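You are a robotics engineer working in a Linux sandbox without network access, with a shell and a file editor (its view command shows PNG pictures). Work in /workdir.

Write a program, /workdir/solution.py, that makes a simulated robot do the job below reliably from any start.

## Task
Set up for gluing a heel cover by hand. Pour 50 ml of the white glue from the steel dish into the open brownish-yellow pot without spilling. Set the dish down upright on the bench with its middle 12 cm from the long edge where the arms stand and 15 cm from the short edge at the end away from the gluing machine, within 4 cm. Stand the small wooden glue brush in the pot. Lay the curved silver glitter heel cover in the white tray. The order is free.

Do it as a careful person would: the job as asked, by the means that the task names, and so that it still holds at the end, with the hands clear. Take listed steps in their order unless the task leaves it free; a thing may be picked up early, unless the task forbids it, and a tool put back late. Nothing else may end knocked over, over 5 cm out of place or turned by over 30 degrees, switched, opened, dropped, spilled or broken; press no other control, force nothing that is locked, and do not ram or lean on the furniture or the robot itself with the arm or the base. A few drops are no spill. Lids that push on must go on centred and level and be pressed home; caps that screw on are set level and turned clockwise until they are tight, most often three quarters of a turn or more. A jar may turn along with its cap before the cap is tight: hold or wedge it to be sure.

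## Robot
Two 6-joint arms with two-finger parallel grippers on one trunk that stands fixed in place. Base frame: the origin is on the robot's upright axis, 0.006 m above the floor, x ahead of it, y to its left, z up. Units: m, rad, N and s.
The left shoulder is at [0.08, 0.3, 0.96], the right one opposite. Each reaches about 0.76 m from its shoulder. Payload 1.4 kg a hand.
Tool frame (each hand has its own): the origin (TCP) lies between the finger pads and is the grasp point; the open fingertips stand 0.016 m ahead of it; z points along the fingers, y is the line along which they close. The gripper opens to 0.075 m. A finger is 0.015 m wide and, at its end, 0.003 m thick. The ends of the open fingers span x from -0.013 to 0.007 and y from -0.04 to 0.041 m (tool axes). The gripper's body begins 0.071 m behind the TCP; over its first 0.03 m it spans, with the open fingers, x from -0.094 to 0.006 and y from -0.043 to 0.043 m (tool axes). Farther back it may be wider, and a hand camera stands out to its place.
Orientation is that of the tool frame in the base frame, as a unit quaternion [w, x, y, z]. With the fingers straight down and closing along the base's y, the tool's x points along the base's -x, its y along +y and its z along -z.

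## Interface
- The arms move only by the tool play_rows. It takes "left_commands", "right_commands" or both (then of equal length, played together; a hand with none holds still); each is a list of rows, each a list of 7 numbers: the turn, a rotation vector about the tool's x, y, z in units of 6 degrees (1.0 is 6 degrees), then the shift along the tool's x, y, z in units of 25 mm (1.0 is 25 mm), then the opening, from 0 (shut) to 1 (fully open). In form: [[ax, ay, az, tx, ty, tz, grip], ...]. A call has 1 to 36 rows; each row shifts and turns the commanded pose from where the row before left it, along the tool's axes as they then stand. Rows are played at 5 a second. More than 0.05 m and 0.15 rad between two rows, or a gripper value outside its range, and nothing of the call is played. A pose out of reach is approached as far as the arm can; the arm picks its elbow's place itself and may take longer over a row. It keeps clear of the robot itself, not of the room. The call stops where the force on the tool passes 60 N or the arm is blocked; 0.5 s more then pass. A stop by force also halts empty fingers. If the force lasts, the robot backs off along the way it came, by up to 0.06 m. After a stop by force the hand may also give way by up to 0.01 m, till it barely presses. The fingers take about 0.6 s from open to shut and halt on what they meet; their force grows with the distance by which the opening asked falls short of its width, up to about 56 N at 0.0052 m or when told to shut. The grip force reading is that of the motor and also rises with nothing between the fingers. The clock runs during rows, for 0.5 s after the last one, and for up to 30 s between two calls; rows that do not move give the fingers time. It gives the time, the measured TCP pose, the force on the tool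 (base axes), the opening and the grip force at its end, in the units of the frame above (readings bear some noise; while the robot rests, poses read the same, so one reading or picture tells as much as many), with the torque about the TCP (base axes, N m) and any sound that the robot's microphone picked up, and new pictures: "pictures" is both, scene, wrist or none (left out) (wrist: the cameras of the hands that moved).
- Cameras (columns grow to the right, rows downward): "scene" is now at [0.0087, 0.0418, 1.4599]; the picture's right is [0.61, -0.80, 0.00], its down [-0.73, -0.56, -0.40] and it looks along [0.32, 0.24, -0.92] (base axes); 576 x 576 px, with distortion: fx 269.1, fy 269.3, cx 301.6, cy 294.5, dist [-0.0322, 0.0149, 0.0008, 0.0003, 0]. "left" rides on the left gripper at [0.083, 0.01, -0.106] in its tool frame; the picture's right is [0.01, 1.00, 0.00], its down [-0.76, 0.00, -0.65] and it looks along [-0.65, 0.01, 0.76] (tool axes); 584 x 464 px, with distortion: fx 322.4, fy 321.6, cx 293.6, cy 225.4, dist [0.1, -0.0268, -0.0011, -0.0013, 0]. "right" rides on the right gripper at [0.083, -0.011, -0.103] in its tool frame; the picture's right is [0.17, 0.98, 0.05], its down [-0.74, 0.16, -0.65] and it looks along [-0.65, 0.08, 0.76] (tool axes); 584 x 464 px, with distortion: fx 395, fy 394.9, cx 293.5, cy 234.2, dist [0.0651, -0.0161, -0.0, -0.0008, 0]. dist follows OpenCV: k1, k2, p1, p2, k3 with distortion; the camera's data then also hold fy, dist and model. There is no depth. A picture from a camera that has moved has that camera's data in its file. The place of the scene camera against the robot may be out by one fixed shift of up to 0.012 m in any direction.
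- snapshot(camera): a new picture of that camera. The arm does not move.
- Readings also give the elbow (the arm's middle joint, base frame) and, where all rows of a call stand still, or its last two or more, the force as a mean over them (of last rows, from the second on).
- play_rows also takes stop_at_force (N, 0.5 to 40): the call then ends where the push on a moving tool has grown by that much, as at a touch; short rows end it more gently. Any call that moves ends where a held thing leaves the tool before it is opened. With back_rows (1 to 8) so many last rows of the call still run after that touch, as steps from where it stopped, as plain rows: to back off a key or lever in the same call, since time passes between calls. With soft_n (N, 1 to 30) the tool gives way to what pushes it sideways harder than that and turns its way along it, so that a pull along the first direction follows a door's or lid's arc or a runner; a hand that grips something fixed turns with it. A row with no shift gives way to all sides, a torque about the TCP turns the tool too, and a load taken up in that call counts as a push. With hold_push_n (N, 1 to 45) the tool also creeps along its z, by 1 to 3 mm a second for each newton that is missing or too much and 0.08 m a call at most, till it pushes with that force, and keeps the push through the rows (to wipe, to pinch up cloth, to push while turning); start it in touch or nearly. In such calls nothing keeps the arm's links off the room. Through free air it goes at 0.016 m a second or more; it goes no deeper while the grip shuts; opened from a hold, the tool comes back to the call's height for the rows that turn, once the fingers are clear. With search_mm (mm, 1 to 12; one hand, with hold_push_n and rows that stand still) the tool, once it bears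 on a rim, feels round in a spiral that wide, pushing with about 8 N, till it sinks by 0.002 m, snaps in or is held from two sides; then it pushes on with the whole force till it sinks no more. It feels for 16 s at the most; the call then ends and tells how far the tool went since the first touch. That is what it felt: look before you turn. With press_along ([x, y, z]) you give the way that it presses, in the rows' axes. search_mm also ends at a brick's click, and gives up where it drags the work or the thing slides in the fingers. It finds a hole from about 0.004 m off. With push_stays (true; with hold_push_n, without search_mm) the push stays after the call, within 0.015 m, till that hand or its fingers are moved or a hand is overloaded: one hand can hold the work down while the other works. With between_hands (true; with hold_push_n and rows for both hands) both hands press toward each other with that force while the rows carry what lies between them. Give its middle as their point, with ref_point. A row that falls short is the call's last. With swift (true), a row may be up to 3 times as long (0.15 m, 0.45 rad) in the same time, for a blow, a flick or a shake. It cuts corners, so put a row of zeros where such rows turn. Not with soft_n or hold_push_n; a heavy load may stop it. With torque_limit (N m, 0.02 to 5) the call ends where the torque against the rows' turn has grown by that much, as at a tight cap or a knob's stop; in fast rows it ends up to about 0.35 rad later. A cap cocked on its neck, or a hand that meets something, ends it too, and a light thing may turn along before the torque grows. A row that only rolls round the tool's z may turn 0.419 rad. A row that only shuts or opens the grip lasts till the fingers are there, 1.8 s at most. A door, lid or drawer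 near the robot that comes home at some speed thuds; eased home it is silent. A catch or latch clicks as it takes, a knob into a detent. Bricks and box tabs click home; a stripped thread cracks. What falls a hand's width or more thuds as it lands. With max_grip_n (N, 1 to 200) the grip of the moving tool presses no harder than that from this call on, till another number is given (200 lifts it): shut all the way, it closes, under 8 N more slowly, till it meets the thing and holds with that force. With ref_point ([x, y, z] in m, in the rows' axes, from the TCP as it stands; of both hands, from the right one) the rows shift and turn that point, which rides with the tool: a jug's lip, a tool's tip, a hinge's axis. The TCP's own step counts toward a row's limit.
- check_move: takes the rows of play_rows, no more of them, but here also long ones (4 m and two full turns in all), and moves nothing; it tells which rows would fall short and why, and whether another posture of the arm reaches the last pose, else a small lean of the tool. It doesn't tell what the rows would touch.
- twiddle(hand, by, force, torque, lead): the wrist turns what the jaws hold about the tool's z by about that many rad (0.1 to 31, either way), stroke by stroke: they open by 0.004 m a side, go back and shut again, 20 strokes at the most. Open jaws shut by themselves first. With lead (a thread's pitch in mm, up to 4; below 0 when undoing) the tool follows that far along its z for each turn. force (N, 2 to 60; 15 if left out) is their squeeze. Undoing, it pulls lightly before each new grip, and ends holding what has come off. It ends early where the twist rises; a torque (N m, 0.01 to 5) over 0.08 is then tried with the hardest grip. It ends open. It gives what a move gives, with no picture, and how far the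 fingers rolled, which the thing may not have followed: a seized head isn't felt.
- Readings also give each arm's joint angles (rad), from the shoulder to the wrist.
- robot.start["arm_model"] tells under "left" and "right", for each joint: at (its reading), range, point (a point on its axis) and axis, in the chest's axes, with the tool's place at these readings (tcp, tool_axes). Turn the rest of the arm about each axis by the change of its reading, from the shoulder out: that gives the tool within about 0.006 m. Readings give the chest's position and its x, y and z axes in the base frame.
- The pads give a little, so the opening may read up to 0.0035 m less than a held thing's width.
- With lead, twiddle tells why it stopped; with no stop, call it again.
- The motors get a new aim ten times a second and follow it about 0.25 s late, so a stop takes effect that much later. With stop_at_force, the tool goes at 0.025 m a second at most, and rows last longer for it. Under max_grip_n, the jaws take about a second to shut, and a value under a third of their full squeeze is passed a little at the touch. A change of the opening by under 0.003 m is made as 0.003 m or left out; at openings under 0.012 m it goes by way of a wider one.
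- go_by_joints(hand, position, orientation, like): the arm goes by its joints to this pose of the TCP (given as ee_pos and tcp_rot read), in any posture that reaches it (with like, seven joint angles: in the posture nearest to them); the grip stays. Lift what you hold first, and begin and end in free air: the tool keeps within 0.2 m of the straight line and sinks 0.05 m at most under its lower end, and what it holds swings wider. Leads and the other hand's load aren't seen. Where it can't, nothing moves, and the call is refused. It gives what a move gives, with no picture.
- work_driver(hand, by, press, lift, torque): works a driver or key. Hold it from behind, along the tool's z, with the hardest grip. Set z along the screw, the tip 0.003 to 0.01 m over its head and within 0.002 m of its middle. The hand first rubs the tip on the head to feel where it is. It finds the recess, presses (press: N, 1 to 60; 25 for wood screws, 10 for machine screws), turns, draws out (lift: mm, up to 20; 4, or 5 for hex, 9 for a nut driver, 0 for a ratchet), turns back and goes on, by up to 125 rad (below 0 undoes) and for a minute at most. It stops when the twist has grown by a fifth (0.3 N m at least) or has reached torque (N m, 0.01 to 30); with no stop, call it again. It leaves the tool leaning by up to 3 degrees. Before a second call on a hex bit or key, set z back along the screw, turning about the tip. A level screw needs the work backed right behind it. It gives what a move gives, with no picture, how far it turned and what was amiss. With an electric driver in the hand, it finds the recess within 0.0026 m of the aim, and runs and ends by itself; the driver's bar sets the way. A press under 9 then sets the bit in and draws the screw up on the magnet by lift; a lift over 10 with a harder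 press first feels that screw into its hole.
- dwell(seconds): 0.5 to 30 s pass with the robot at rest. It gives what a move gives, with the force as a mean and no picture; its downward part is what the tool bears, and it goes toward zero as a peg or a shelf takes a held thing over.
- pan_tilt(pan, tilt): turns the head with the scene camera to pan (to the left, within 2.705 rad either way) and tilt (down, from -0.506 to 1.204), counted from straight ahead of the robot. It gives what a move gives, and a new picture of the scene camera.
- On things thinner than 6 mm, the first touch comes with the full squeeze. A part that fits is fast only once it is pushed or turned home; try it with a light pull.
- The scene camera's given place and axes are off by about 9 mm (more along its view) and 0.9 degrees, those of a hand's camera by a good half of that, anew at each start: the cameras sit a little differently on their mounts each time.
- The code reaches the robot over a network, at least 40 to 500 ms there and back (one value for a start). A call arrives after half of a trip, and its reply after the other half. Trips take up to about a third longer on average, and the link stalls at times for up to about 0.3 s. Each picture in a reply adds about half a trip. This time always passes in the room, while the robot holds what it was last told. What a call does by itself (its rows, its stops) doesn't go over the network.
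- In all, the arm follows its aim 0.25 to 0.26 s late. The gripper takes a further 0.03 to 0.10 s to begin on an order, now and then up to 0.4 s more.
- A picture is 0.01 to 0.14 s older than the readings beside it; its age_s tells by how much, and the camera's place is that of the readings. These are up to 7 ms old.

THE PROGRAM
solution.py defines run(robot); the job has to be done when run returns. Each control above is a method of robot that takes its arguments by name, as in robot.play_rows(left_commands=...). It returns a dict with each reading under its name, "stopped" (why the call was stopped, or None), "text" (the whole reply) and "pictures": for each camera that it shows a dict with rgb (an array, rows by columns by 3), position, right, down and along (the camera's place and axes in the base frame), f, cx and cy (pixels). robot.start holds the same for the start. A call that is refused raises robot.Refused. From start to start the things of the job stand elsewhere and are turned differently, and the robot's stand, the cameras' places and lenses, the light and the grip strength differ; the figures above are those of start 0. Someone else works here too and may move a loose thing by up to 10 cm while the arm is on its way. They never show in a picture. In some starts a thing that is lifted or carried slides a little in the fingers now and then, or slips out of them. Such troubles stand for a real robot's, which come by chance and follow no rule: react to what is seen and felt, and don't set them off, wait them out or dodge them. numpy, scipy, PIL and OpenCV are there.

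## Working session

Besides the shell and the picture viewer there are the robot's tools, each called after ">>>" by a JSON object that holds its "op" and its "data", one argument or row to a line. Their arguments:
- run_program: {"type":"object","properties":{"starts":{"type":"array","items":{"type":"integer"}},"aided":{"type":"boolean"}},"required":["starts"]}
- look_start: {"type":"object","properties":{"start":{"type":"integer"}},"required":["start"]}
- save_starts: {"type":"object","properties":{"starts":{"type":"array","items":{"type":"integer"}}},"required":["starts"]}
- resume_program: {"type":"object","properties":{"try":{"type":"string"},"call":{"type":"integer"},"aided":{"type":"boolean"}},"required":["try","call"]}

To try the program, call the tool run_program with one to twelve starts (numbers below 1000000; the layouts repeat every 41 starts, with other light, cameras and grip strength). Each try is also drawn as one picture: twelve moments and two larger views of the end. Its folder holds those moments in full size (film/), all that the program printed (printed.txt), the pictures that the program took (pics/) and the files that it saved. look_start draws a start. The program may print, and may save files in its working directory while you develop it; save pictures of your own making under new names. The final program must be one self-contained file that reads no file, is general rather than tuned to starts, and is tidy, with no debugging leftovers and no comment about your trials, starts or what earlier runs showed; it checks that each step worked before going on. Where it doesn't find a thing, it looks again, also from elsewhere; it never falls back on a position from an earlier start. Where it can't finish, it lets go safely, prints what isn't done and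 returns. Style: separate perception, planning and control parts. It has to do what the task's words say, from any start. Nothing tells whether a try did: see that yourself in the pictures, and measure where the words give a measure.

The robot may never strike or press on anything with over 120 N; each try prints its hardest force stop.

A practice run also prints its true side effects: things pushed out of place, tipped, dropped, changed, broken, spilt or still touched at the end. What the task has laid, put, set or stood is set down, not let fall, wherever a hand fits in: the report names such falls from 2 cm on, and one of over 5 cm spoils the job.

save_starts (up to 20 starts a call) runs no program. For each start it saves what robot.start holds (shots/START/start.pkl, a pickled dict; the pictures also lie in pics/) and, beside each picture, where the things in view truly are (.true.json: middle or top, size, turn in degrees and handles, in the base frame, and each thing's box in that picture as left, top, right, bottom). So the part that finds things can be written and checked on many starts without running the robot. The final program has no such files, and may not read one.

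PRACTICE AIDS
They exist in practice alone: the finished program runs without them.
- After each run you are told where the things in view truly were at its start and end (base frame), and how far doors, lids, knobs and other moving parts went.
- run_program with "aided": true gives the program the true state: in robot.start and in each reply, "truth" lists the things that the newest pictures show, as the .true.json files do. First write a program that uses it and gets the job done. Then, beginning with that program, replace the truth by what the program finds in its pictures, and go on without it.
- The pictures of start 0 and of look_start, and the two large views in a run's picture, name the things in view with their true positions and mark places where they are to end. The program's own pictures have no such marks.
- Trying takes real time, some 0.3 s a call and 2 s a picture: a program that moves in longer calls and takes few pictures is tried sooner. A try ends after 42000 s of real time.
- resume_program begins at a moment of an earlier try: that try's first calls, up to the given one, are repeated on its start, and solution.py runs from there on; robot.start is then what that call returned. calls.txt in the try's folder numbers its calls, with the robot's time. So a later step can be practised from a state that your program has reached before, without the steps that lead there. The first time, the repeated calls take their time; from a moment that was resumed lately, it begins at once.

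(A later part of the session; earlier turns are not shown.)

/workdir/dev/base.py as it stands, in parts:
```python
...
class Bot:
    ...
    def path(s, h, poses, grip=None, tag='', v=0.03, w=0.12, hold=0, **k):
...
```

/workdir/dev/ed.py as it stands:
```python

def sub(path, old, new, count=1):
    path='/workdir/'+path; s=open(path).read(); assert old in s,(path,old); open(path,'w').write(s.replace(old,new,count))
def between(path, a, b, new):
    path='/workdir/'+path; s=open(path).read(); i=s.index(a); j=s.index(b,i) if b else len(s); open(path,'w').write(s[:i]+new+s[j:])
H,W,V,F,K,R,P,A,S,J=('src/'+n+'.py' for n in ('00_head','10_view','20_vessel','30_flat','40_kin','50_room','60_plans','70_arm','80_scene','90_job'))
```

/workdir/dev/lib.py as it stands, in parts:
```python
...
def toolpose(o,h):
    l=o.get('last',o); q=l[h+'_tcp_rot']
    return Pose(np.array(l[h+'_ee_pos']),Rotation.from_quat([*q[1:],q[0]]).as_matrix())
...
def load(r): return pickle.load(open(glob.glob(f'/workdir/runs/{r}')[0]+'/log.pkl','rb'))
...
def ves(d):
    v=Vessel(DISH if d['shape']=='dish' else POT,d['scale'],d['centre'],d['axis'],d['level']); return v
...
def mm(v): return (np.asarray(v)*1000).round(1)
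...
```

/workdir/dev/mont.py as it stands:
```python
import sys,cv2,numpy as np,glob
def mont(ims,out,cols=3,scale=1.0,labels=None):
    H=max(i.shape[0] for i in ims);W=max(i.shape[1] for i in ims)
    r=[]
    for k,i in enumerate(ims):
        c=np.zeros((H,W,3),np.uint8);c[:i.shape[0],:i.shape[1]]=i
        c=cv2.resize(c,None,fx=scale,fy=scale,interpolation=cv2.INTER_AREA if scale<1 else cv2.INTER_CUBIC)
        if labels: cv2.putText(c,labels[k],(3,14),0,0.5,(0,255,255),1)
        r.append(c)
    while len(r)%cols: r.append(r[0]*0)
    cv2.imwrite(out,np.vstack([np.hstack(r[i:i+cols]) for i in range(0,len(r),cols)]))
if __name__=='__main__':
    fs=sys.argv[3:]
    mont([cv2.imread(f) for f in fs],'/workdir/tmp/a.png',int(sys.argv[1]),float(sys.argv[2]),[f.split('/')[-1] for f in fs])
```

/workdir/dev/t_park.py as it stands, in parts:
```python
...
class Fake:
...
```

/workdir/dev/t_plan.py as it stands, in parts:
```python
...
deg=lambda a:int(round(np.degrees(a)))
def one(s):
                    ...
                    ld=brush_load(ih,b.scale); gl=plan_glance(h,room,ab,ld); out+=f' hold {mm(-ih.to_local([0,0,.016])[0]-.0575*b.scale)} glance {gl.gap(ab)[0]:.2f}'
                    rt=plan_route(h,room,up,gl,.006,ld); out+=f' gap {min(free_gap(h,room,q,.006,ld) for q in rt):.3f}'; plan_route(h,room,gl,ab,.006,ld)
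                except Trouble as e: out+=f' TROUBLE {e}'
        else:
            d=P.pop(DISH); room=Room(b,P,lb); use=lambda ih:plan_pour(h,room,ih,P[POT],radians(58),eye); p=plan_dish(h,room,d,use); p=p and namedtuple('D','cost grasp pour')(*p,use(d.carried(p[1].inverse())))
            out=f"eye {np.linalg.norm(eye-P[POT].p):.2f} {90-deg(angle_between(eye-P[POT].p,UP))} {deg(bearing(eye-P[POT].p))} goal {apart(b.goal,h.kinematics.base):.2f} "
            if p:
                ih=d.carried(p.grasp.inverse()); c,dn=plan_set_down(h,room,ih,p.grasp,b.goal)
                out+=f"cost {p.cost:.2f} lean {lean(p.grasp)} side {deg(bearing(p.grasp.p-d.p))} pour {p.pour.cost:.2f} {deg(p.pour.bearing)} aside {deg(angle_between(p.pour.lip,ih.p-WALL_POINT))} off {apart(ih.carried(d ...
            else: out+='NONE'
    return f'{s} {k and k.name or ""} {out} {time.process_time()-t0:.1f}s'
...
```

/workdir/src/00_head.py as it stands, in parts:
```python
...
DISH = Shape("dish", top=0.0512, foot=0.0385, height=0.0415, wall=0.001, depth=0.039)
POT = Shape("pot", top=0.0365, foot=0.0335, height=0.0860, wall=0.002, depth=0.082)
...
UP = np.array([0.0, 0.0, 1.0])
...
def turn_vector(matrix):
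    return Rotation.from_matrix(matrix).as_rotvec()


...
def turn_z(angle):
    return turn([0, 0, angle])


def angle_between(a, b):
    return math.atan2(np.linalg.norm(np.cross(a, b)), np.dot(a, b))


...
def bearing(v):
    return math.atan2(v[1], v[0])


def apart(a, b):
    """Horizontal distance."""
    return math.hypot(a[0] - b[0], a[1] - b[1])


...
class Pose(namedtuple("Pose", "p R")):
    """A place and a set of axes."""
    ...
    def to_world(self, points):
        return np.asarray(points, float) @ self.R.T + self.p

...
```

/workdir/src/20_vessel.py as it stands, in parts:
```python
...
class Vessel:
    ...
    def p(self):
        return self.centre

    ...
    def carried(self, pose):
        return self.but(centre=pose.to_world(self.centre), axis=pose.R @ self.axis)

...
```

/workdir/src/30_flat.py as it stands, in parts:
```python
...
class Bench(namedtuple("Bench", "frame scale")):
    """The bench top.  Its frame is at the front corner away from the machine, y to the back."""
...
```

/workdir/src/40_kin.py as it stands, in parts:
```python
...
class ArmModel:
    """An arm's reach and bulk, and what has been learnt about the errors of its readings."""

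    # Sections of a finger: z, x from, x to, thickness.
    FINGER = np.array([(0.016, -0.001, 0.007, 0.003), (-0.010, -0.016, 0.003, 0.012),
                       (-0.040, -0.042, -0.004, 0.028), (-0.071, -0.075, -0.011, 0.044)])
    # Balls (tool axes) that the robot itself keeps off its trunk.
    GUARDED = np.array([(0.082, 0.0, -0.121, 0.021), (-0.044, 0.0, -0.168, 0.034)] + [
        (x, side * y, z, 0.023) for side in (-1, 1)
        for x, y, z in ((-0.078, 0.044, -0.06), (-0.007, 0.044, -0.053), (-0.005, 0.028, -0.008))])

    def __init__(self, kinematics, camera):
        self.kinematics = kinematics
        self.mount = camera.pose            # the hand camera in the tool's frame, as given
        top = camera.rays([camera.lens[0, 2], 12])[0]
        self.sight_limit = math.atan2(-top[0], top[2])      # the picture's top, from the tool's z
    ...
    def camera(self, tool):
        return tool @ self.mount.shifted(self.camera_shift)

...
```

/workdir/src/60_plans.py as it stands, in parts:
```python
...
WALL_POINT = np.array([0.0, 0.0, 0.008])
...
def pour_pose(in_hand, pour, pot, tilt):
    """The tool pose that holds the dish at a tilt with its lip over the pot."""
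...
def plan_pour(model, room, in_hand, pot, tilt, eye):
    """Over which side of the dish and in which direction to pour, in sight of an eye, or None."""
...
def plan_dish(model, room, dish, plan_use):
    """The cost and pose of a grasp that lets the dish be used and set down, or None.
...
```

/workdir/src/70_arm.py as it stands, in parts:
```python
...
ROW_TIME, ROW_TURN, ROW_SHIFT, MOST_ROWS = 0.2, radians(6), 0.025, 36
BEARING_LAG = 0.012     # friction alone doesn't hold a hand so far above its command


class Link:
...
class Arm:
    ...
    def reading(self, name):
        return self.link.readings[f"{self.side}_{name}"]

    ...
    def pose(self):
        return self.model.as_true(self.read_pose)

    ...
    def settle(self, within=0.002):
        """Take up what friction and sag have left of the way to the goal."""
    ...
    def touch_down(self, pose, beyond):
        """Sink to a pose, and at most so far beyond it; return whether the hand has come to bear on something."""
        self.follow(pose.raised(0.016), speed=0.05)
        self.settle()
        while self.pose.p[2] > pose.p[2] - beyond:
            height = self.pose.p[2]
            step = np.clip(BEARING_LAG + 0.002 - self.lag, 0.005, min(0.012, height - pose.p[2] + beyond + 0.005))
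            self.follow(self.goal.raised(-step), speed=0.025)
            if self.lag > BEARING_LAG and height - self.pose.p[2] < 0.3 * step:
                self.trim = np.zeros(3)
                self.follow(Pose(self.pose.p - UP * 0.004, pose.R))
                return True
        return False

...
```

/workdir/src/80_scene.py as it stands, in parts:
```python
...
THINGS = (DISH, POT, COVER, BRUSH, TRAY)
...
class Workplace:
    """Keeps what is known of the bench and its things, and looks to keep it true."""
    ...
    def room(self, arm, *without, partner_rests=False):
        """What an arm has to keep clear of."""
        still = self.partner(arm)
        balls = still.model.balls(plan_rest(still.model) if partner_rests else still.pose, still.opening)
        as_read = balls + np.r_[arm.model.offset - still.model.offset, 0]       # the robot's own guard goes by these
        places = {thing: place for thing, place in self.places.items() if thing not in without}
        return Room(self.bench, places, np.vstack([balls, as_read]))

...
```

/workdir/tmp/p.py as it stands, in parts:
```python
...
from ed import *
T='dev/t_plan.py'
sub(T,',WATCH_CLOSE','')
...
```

```bash
cd /workdir/dev && sed -i 's/(0.082, 0.0, -0.121, 0.021)/(0.082, 0.0, -0.121, 0.026)/' ../src/40_kin.py && cat > t_touch.py <<'E'
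from lib import *
for d in sorted(glob.glob('/workdir/runs/'+sys.argv[1]+'*/log.pkl')):
    L=pickle.load(open(d,'rb')); cur=[]; print(d.split('/')[-2])
    for i,(t,o) in enumerate(L):
        if 'touch_down' in o.get('stack','') or 'settle' in o.get('stack','') and cur:
            s='left' if 'left_commands' in o['args'] else 'right'
            if not cur: head=f'{i} {t[:5]}'
            cur.append((toolpose(o,s).p[2],o['last'][s+'_ft_force'][2],'s' if 'settle' in o['stack'] else ''))
        elif cur: print('  ',head,' '.join(f'{(z-cur[0][0])*1000:.0f}{k}/{f:.0f}' for z,f,k in cur)); cur=[]
E
python t_touch.py 020
```

```text
020_start21
   19 LayCo 0/1 -2s/-1 -10/3 -11/6 -10/1
   27 LayCo 0/1 -6s/2 -8s/1 -16/2 -23/2 -26/4 -26/6 -24/2
   55 LayCo 0/3 -3s/1 -10/2 -14/4 -14/5 -13/3
   125 PourG 0/1 -16s/-1 -14s/-2 -10s/-1 -18/1 -27/2 -34/1 -35/1 -34/-0
   153 Stand 0/1 -2s/2 -9/2 -17/1 -21/3 -22/6 -20/1
   165 Stand 0/1 -7s/2 -14/1 -20/2 -21/4 -18/2
   190 Stand 0/3 -1s/2 -12/3 -20/4 -21/12 -20/4
   207 Stand 0/1 -3s/1 -8s/1 -8s/-2 -10/1 -16/2 -21/2 -22/2
020_start22
   23 LayCo 0/2 -8/2 -16/2 -23/3 -24/5 -23/-0
   36 LayCo 0/2 -1s/2 -10/2 -17/2 -19/6 -20/7 -19/1
   63 LayCo 0/3 -3s/2 -13/1 -19/7 -20/14 -19/2
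   132 PourG 0/1 -6s/-1 -6s/-1 -5s/-4 -9/1 -19/1 -21/6 -20/2
   159 Stand 0/1 -11/3 -17/11 -17/16 -16/5
   169 Stand 0/3 -3s/3 -13/1 -20/5 -20/8 -19/4
   190 Stand 0/3 -2s/2 -9/16 -11/35 -13/44 -8/11
   207 Stand 0/2 -2s/5 -10/16 -11/32 -10/8
   218 Stand 0/4 -11/4 -18/21 -19/32 -18/12
   232 Stand 0/2 -4s/1 -14/2 -25/2
020_start23
   19 LayCo 0/2 -8s/0 -4s/-0 0s/-0 -6/1 -13/1 -14/5 -13/1
   32 LayCo 0/-0 -5s/-1 -10/1 -17/2 -20/4 -21/4 -20/1
   55 LayCo 0/2 -7s/1 -13/1 -18/3 -20/2 -17/-0
   110 PourG 0/0 -20s/1 -23s/0 -36/-1 -39/2 -40/5 -39/2
   166 PourG 0/2 -19s/0 -25s/-0 -36/1 -41/3 -41/5 -40/1
   223 PourG 0/1 -20s/-0 -25s/1 -37/1 -40/2 -41/4 -40/2
   281 PourG 0/-0 -24s/1 -29s/1 -30s/-0 -36/-0 -43/2 -44/3 -43/1
   339 PourG 0/2 -22s/0 -24s/1 -37/0 -42/2 -43/4 -42/2
   413 PourG 0/0 3s/-0 3s/-0 -10/0 -13/1 -14/3 -13/1
   440 Stand 0/2 -5s/1 -13/1 -23/2 -26/4 -26/7 -25/1
   452 Stand 0/1 -6s/1 -6s/-0 -4s/-0 -10/1 -16/2 -19/5 -19/5 -19/2
   470 Stand 0/2 -8s/2 -17/2 -22/3 -22/4 -20/3
   488 Stand 0/1 -5s/1 -5s/-1 -4s/-2 -4/1 -12/2 -14/1 -14/1
020_start28
   21 LayCo 0/2 -8/2 -12/4 -12/8 -11/2
   47 LayCo 0/2 -11s/1 -22/4 -28/6 -29/13 -27/5
   105 PourG 0/-0 -7s/1 -7s/0 -19/-0 -32/0 -35/6 -35/6 -34/4
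   150 PourG 0/-1 3s/-3 2s/-3 -4/1 -17/2 -30/0 -36/6 -37/8 -36/4
   219 PourG 0/1 -4s/2 -16/1 -19/6 -20/10 -19/5
020_start30
   19 LayCo 0/3 -4s/3 -5s/1 -5s/0 -11/2 -12/5 -11/1
   32 LayCo 0/1 -6s/2 -9s/1 -17/2 -24/1 -27/6 -27/7 -26/2
   58 LayCo 0/2 -6/2 -12/3 -14/4 -10/2
   121 PourG 0/1 -9s/1 -10s/2 -21/0 -29/2 -34/1 -34/3 -33/1
   148 Stand 0/1 3s/0 4s/1 -4s/-1 -7/1 -13/2 -15/3 -15/5 -14/1
   162 Stand 0/1 -7s/2 -15/1 -23/1 -27/4 -27/7 -26/1
   182 Stand 0/1 -2s/1 -10/3 -18/2 -26/2 -27/4 -26/2
   195 Stand 0/1 -8s/0 -16/2 -24/2 -25/4 -24/2
   212 Stand 0/2 -9s/1 -14/1 -19/2 -24/2 -27/2
020_start36
   19 LayCo 0/3 -3s/1 -11/1 -12/7 -11/2
   30 LayCo 0/2 -8s/1 -17/2 -26/3 -26/6 -25/2
   57 LayCo 0/1 -6s/2 -8s/0 -5s/0 -11/2 -16/3 -17/4 -15/2
   131 PourG 0/2 -12s/1 -21/3 -26/2 -27/3 -26/0
   167 Stand 0/2 -8/2 -16/3 -24/2 -24/6 -23/1
   176 Stand 0/0 -5s/1 -10s/1 -18/2 -26/3 -27/5 -25/1
   188 Stand 0/3 -7s/2 -14/1 -19/4 -20/8 -19/2
   204 Stand 0/3 -8/1 -11/5 -11/7 -10/0
   218 Stand 0/2 -8/1 -16/2 -18/6 -17/2
   234 Stand 0/1 -9s/1 -9s/-0 -3s/-1 -9/2 -16/2 -18/3 -18/0
020_start37
   68 PourG 0/1 -3s/2 -3s/-0 -15/1 -15/3 -15/0
   98 Stand 0/1 -9s/1 -15/2 -18/2 -18/5 -16/0
   111 Stand 0/-1 0s/0 -2s/2 -11s/1 -15/2 -22/0 -23/3 -23/1
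   124 Stand 0/-1 -3s/1 -10/3 -15/1 -21/2 -21/2 -20/1
   143 Stand 0/2 -6/2 -9/2 -15/2 -18/2 -18/3 -15/0
   173 Stand 0/1 -3s/2 -8/2 -8/3 -7/0
020_start5
   19 LayCo 0/0 -9s/0 -17/2 -23/2 -24/5 -23/0
   47 LayCo 0/2 -1s/1 -6/2 -10/2 -13/3 -13/4 -11/2
   123 PourG 0/1 -9s/-0 -13/1 -21/1 -23/2 -24/3
   130 PourG 0/-2 10s/-2 29s/-0 19s/0 6/-2 -1/0 -3/4 -3/2 -2/2
   160 Stand 0/1 -8/2 -14/4 -14/6 -13/2
   190 Stand 0/3 -5s/3 -14/1 -22/0
```

```bash
cd /workdir/dev && python - <<'E'
from ed import *
sub(A,'''BEARING_LAG = 0.012     # friction alone doesn't hold a hand so far above its command
''','''BEARING_LAG = 0.012     # friction alone doesn't hold a hand so far above its command
BEARING_FORCE = 13.0    # nor does it add so much to the force
''')
sub(A,'''        self.settle()
        while self.pose.p[2] > pose.p[2] - beyond:''','''        self.settle()
        free = self.reading("ft_force")[2]
        while self.pose.p[2] > pose.p[2] - beyond:''')
sub(A,'''            if self.lag > BEARING_LAG and height - self.pose.p[2] < 0.3 * step:
''','''            held_up = self.lag > BEARING_LAG and height - self.pose.p[2] < 0.3 * step
            if held_up or self.reading("ft_force")[2] > free + BEARING_FORCE:
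''')
sub('dev/t_plan.py','''off {apart(ih.carried(dn).p,b.goal):.2f}''','''face {deg(angle_between(ih.carried(pour_pose(ih,p.pour,P[POT],.8)).axis,eye-P[POT].p))} off {apart(ih.carried(dn).p,b.goal):.2f}''')
E
OMP_NUM_THREADS=1 python t_plan.py dish
```

```text
0  eye 0.37 57 107 goal 0.65 cost 1.48 lean 42 side -141 pour 0.93 150 aside 34 face 29 off 0.00 slack 1.17 0.48 5.2s
1  eye 0.37 57 104 goal 0.57 cost 1.45 lean 26 side -168 pour 1.18 165 aside 67 face 39 off 0.00 slack 0.63 0.77 3.5s
2  eye 0.37 57 107 goal 0.63 cost 1.65 lean 33 side -139 pour 1.25 150 aside 51 face 30 off 0.00 slack 1.19 0.42 5.7s
3  eye 0.37 57 111 goal 0.73 cost 3.10 lean 51 side -127 pour 0.84 135 aside 34 face 20 off 0.02 slack 0.64 0.17 2.1s
4  eye 0.37 57 99 goal 0.59 cost 1.54 lean 42 side -96 pour 0.99 135 aside 34 face 26 off 0.00 slack 0.80 0.31 4.3s
5  eye 0.37 57 113 goal 0.69 cost 2.20 lean 51 side -142 pour 1.07 135 aside 34 face 19 off 0.00 slack 0.56 0.26 3.2s
6  eye 0.37 57 99 goal 0.60 cost 1.58 lean 26 side -138 pour 1.30 165 aside 67 face 42 off 0.00 slack 1.23 0.27 3.6s
7  eye 0.37 57 107 goal 0.64 cost 1.51 lean 33 side -154 pour 1.11 150 aside 67 face 30 off 0.00 slack 0.87 0.38 5.0s
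8  eye 0.37 57 106 goal 0.60 cost 1.49 lean 26 side -138 pour 1.22 165 aside 67 face 38 off 0.00 slack 0.89 0.42 4.5s
9  eye 0.37 57 109 goal 0.60 cost 1.83 lean 33 side -125 pour 1.42 150 aside 51 face 28 off 0.00 slack 1.12 0.62 5.0s
10  eye 0.37 57 105 goal 0.61 cost 1.87 lean 42 side -126 pour 1.32 150 aside 34 face 31 off 0.00 slack 1.23 0.77 4.0s
11  eye 0.37 57 108 goal 0.66 cost 1.58 lean 42 side -126 pour 1.03 150 aside 51 face 29 off 0.00 slack 1.22 0.31 7.3s
12  eye 0.37 57 105 goal 0.57 cost 1.45 lean 26 side -168 pour 1.18 165 aside 67 face 39 off 0.00 slack 0.59 0.86 3.5s
13  eye 0.37 57 105 goal 0.62 cost 1.51 lean 33 side -155 pour 1.10 165 aside 51 face 39 off 0.00 slack 0.88 0.59 5.4s
14  eye 0.37 57 109 goal 0.64 cost 1.68 lean 33 side -124 pour 1.24 150 aside 51 face 28 off 0.00 slack 0.66 0.35 4.1s
15  eye 0.37 57 109 goal 0.67 cost 1.88 lean 42 side -126 pour 1.29 150 aside 34 face 29 off 0.00 slack 1.13 0.26 5.3s
16  eye 0.37 57 103 goal 0.62 cost 1.51 lean 33 side -139 pour 1.11 165 aside 51 face 40 off 0.00 slack 0.78 0.48 5.9s
17  eye 0.37 57 108 goal 0.65 cost 1.83 lean 42 side -126 pour 1.29 150 aside 51 face 29 off 0.00 slack 0.79 0.46 4.2s
18  eye 0.37 57 105 goal 0.61 cost 1.45 lean 26 side -138 pour 1.18 165 aside 67 face 39 off 0.00 slack 0.47 0.31 4.4s
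19  eye 0.37 57 104 goal 0.64 cost 1.60 lean 42 side -156 pour 1.06 135 aside 34 face 23 off 0.00 slack 0.95 0.59 5.7s
20  eye 0.37 57 100 goal 0.55 cost 1.45 lean 26 side -153 pour 1.18 165 aside 67 face 41 off 0.00 slack 1.03 0.93 5.2s
21  eye 0.37 57 125 goal 0.61 cost 2.24 lean 42 side -126 pour 1.70 165 aside 51 face 28 off 0.00 slack 1.04 0.70 5.0s
22  eye 0.37 57 89 goal 0.31 cost 1.93 lean 20 side -167 pour 1.79 180 aside 67 face 55 off 0.00 slack 0.53 0.56 2.4s
23  eye 0.37 57 113 goal 0.70 cost 1.62 lean 51 side -112 pour 0.84 135 aside 34 face 19 off 0.00 slack 1.03 0.23 5.9s
24  eye 0.37 57 100 goal 0.61 cost 1.59 lean 42 side -126 pour 1.04 135 aside 34 face 25 off 0.00 slack 1.29 0.73 3.8s
25  eye 0.37 57 110 goal 0.67 cost 1.54 lean 42 side -126 pour 0.99 150 aside 50 face 28 off 0.00 slack 0.88 0.27 5.1s
26  eye 0.37 57 110 goal 0.64 cost 1.46 lean 42 side -111 pour 0.92 150 aside 34 face 28 off 0.00 slack 0.69 0.35 3.9s
27  eye 0.37 57 111 goal 0.64 cost 1.54 lean 33 side -154 pour 1.13 150 aside 67 face 28 off 0.00 slack 0.94 0.35 6.3s
28  eye 0.37 57 91 goal 0.34 cost 1.86 lean 17 side -165 pour 1.86 165 aside 67 face 46 off 0.00 slack 0.66 0.71 2.9s
29  eye 0.37 57 98 goal 0.60 cost 1.35 lean 20 side -167 pour 1.21 180 aside 67 face 50 off 0.00 slack 0.49 0.54 2.6s
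30  eye 0.37 57 109 goal 0.61 cost 1.63 lean 26 side 177 pour 1.36 150 aside 67 face 29 off 0.00 slack 0.32 0.36 6.3s
31  eye 0.37 57 105 goal 0.60 cost 1.45 lean 26 side -138 pour 1.18 165 aside 67 face 39 off 0.00 slack 0.74 0.44 4.8s
32  eye 0.37 57 102 goal 0.54 cost 1.39 lean 26 side -168 pour 1.12 180 aside 67 face 49 off 0.00 slack 0.72 0.96 5.0s
33  eye 0.37 57 106 goal 0.59 cost 1.56 lean 26 side 177 pour 1.29 165 aside 67 face 38 off 0.00 slack 0.39 0.48 4.8s
34  eye 0.37 57 102 goal 0.56 cost 1.39 lean 26 side 177 pour 1.12 180 aside 67 face 48 off 0.00 slack 0.46 0.55 5.5s
35  eye 0.37 57 104 goal 0.58 cost 1.45 lean 26 side -138 pour 1.18 165 aside 67 face 40 off 0.00 slack 1.12 0.57 4.1s
36  eye 0.37 57 101 goal 0.61 cost 1.70 lean 26 side 162 pour 1.43 150 aside 67 face 33 off 0.00 slack 0.36 0.36 4.9s
37  eye 0.37 57 137 goal 0.73 cost 5.46 lean 51 side -127 pour 3.15 150 aside 50 face 15 off 0.02 slack 0.20 0.16 1.2s
38  eye 0.37 57 97 goal 0.61 cost 1.42 lean 33 side -124 pour 1.01 135 aside 51 face 27 off 0.00 slack 1.21 0.32 2.9s
39  eye 0.37 57 98 goal 0.59 cost 1.52 lean 26 side -108 pour 1.22 180 aside 50 face 50 off 0.00 slack 0.70 0.29 2.3s
```

```bash
cd /workdir/dev && cat t_park.py | head -20; cat >> lib.py <<'E'
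def rebuild(L,i):
    from t_park import Fake
    o=L[i][1]; w=Workplace(Fake(L[0][1])); w.link.readings.update(o['last']); w.bench=Bench(Pose(*o['bench'][0]),o['bench'][1])
    N={t.name:t for t in THINGS}; w.places={N[k]:ves(p) if isinstance(p,dict) else Pose(*p) for k,p in o['places'].items()}
    for a in (w.hand,w.other):
        T=Pose(*o['tools'][a.side]); r=a.read_pose; a.model.offset=T.p-r.p; a.aim=r; a.grip=a.opening
        sw=bearing(r.to_world(a.model.kinematics.wrist)-a.model.kinematics.base); a.model.droop=turn_z(-sw)@turn_vector(r.R@T.R.T)
    return w
E
cat > /tmp/q.py <<'E'
import sys; sys.path.insert(0,'/workdir/dev')
from lib import *
deg=lambda a:int(round(np.degrees(a)))
L=load('020_start23')
for i in (101,389):
    while 'tools' not in L[i][1]: i-=1
    w=rebuild(L,i); ih=ves(L[i][1]['in_hand']); pot=w.places[POT]; eye=w.other.model.camera(w.other.pose).p; room=w.room(w.hand,DISH)
    print(i,'eye',np.linalg.norm(eye-pot.p).round(2),90-deg(angle_between(eye-pot.p,UP)),deg(bearing(eye-pot.p)),'left tcp',w.other.pose.p,'ih',mm(ih.p),ih.axis, 'goal',w.bench.goal,apart(w.bench.goal,w.hand.model.kinematics.base))
    p=plan_pour(w.hand.model,room,ih,pot,radians(58),eye); print(p.cost,deg(p.bearing),deg(angle_between(p.lip,ih.p-WALL_POINT)))
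    def use(h):
        p=plan_pour(w.hand.model,room,h,pot,radians(58),eye); print('   ',mm(h.p),p and (round(p.cost,2),deg(p.bearing))); return p
    print(plan_dish(w.hand.model,room,w.places[DISH],use)[0])
E
python /tmp/q.py
```

```text
from lib import *
class Fake:
    Refused=KeyError
    def __init__(s,st): s.start=st; s.st=dict(st); s.n=0
    def play_rows(s,**k):
        for h in ('left','right'):
            if h+'_commands' in k:
                P=toolpose(s.st,h)
                for r in k[h+'_commands']:
                    r=np.array(r); assert np.linalg.norm(r[:3])*ROW_TURN<.15 and np.linalg.norm(r[3:6])*ROW_SHIFT<.05,r
                    P=P@Pose(r[3:6]*ROW_SHIFT,turn(r[:3]*ROW_TURN)); s.n+=1
                s.st[h+'_ee_pos']=P.p; s.st[h+'_tcp_rot']=np.roll(Rotation.from_matrix(P.R).as_quat(),1)
        return dict(s.st,stopped=None,text='')
if __name__=='__main__':
  for s in range(40):
    r=Fake(pickle.load(open(f'../shots/{s}/start.pkl','rb'))); link=Link(r); h=Arm(link,'right'); l=Arm(link,'left'); w=Workplace(link,h,l); t0=time.time()
    try:
        w.rest(l); w.rest(h); n=r.n; T=truth(s); w.bench=b=true_bench(s)
        for sh,nm in ((DISH,'steel glue dish'),(POT,'yellow glue pot')): w.places[sh]=Vessel(sh,b.scale,T[nm]['centre']+UP*sh.height/2)
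        out=[]
101 eye 0.49 50 115 left tcp [0.5015 0.1981 1.1165] ih [ -1.  -50.9  10.1] [-0.6237 -0.2572 -0.7382] goal [ 0.7613 -0.2653  0.7701] 0.7020505683283305
2.449338923066837 270 50
    [  0.5 -50.6   8.9] (np.float64(2.93), 270)
    [  0.5 -50.6   8.9] (np.float64(2.93), 270)
    [  0.5 -50.6   8.9] (np.float64(2.93), 270)
    [  0.5 -50.6   8.9] (np.float64(2.93), 270)
    [  0.5 -50.6   8.9] (np.float64(2.93), 270)
    [ 0.5 50.6  8.9] (np.float64(0.97), 135)
    [ 0.5 50.6  8.9] (np.float64(0.97), 135)
    [ 0.5 50.6  8.9] (np.float64(0.97), 135)
    [ 0.5 50.6  8.9] (np.float64(0.97), 135)
    [ 0.5 50.6  8.9] (np.float64(0.97), 135)
    [  0.8 -50.6   9. ] (np.float64(2.47), 270)
    [  0.8 -50.6   9. ] (np.float64(2.47), 270)
3.929665158617457
389 eye 0.48 47 114 left tcp [0.5017 0.2054 1.0997] ih [-10.1  51.5   9. ] [-0.5808  0.2574 -0.7723] goal [ 0.7613 -0.2653  0.7701] 0.7020505683283305
0.6342091385386429 135 48
    [ 0.  50.6  6.5] (np.float64(3.57), 300)
    [ 0.  50.6  6.5] (np.float64(3.57), 300)
    [  0.2 -50.6   8.4] (np.float64(3.26), 300)
    [ 0.2 50.6  8.4] (np.float64(1.66), 120)
    [ 0.2 50.6  8.4] (np.float64(1.66), 120)
    [  0.2 -50.6   8.4] (np.float64(3.26), 300)
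    [  0.5 -50.6   8.9] (np.float64(2.61), 300)
    [  0.5 -50.6   8.9] (np.float64(2.61), 300)
    [  0.5 -50.6   8.9] (np.float64(2.61), 300)
    [ 0.5 50.6  8.9] (np.float64(0.85), 135)
    [ 0.5 50.6  8.9] (np.float64(0.85), 135)
    [ 0.5 50.6  8.9] (np.float64(0.85), 135)
3.8749872639444134
```

```bash
cd /workdir && for d in runs/019* runs/020*; do echo $d $(grep -B1 "watch offset" $d/trace.txt | grep -o "d 0.[0-9]* sup [0-9.]*\|offset \[[^]]*\]" | tr '\n' ' ') | cut -c1-250; done; awk -v a=108 -v b=126 '{n=substr($0,2,3)+0} n>=a&&n<=b' runs/020_start37/trace.txt | cut -c1-170;  awk -v a=115 -v b=140 '{n=substr($0,2,3)+0} n>=a&&n<=b' runs/020_start5/trace.txt | cut -c1-170; grep "note pot\|=====\|RECOVER\|over pot" runs/020_start36/trace.txt | cut -c1-120
```

```text
runs/019_start16 d 0.48 sup 0.90 offset [16.4 11.6 -4.7]
runs/019_start29 d 0.24 sup 0.91 offset [ 12.2 6. -26.2]
runs/019_start44 d 0.23 sup 0.89 offset [-8.1 25.2 16.7] d 0.48 sup 0.75 offset [-4.7 24.2 19.2] d 0.48 sup 0.75 offset [-4.1 23.7 19.2]
runs/019_start7 d 0.48 sup 0.93 offset [ 5.8 5. -3.4]
runs/020_start21 d 0.44 sup 0.96 offset [-8.3 16.5 3.3]
runs/020_start22 d 0.42 sup 0.90 offset [ 3.1 6.7 -9.1] d 0.44 sup 0.86 offset [ 1.5 16. 8.1]
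runs/020_start23 d 0.49 sup 0.67 offset [-11.2 13.8 -2.8] d 0.48 sup 0.73 offset [-15.8 16.1 5.5] d 0.47 sup 0.73 offset [-13.8 16. 6. ] d 0.25 sup 0.82 offset [-20.9 17.3 62.7] d 0.24 sup 0.87 offset [-11.9 13.7 2.8] d 0.47 sup 0.69 offset [-15.2 16
runs/020_start28 d 0.39 sup 0.98 offset [ 4.4 16.9 -1. ] d 0.44 sup 0.99 offset [ 1.3 17.9 -4.3] d 0.43 sup 0.94 offset [ 8.1 13.4 -4.8] d 0.43 sup 1.00 offset [ 5.3 15.6 -4.4]
runs/020_start30 d 0.44 sup 0.95 offset [-4.1 18.6 -0.8]
runs/020_start36 d 0.49 sup 0.76 offset [ 2.3 20.9 -3.8]
runs/020_start37 d 0.49 sup 0.78 offset [-11.3 8.5 5.5]
runs/020_start5 d 0.23 sup 0.88 offset [20.2 22.7 4. ]
[108  169.1] note brush [ 0.556 -0.188  0.765] d 0.18 yaw -60  1.00/0.77 1.00/0.77 err None 
[110  170.6] note brush [ 0.556 -0.186  0.765] d 0.18 yaw -60  1.01/0.77 1.01/0.77 err None 
[118  179.9] touch_down True right lag [0.3 0.1 4.6] z 15.0 Fz 0.9 M -0.03 g 26.0 0.0
[118  179.9] landed [ 0.   0.  -8.3] [[-0.6, 0.5, 3.8], [-0.8, 0.2, 3.7], [-0.4, 0.3, 3.4], [-0.5, -0.1, 2.8], [-1.0, 0.5, 3.5]]
[121  182.6] set_grip None right lag [0.9 0.3 5.4] z 17.0 Fz 0.9 M 0.02 g 6.2 53.0
[122  184.3] !! bring_over_pot Trouble no way to stand the brush up
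[122  184.3] RECOVER Trouble('no way to stand the brush up')
[116  184.3] aim off [ 0.7 -5.9 -2.8] tilt [47.7 46.7 46.4  0.1] lag [ 3.3 -0.7  3.1] sup 0.92
[118  189.2] aim off [ 0.3 -6.2 -3.1] tilt [50.4 49.6 50.2  0.4] lag [4.2 1.  6.9] sup 0.88
[118  189.2] poured 50.0
[122  202.4] hold 21.4 axis [2.6 0.5] g 4.5 trim [3.4 1.1 8.2] lag [-8.3  2.3 -3.1]
[128  210.2] !! follow Trouble a move is out of the right arm's reach
[128  210.2] RECOVER Trouble("a move is out of the right arm's reach")
[129  210.2] hold 21.4 axis [-1.8 -0.1] g 4.5 trim [0. 0. 0.] lag [ 4.9  2.7 16.1]
[138  221.5] touch_down True right lag [-0.6  0.3  4.6] z 32.3 Fz 2.0 M -0.05 g 4.5 56.0
[  0    0.0] ===== finding the bench, the dish and the pot
[  3    5.9] note pot [ 0.518 -0.155  0.806] d 0.8 sup 1.00 err None 
[  7   16.1] ===== laying the heel cover in the tray
[ 72  102.3] ===== pouring 50 ml of glue into the pot
[ 76  109.6] note pot [ 0.526 -0.134  0.805] d 0.24 sup 0.86 err None [ 1.2 -6.7]
[ 78  113.4] note pot [ 0.524 -0.155  0.809] d 0.49 sup 0.76 err None [-0.4 -0.9]
[145  220.9] ===== setting the dish down by the bench's corner
[147  222.9] ===== standing the brush in the pot
[149  226.0] note pot [ 0.528 -0.134  0.805] d 0.23 sup 0.85 err None [ 2.  -6.7]
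[155  236.1] RECOVER Moved('the brush is not where it was')
[156  238.2] ===== standing the brush in the pot
[158  242.0] note pot [ 0.531 -0.132  0.804] d 0.24 sup 0.83 err None [ 1.9 -6.5]
[229  328.1] note pot [ 0.517 -0.136  0.803] d 0.28 sup 0.89 err None [ 1.3 -6.1]
[230  329.8] over pot [-22.3   0.   37.2]
[248  351.2] note pot [ 0.534 -0.134  0.804] d 0.24 sup 0.75 err None [ 1.6 -6.6]
```

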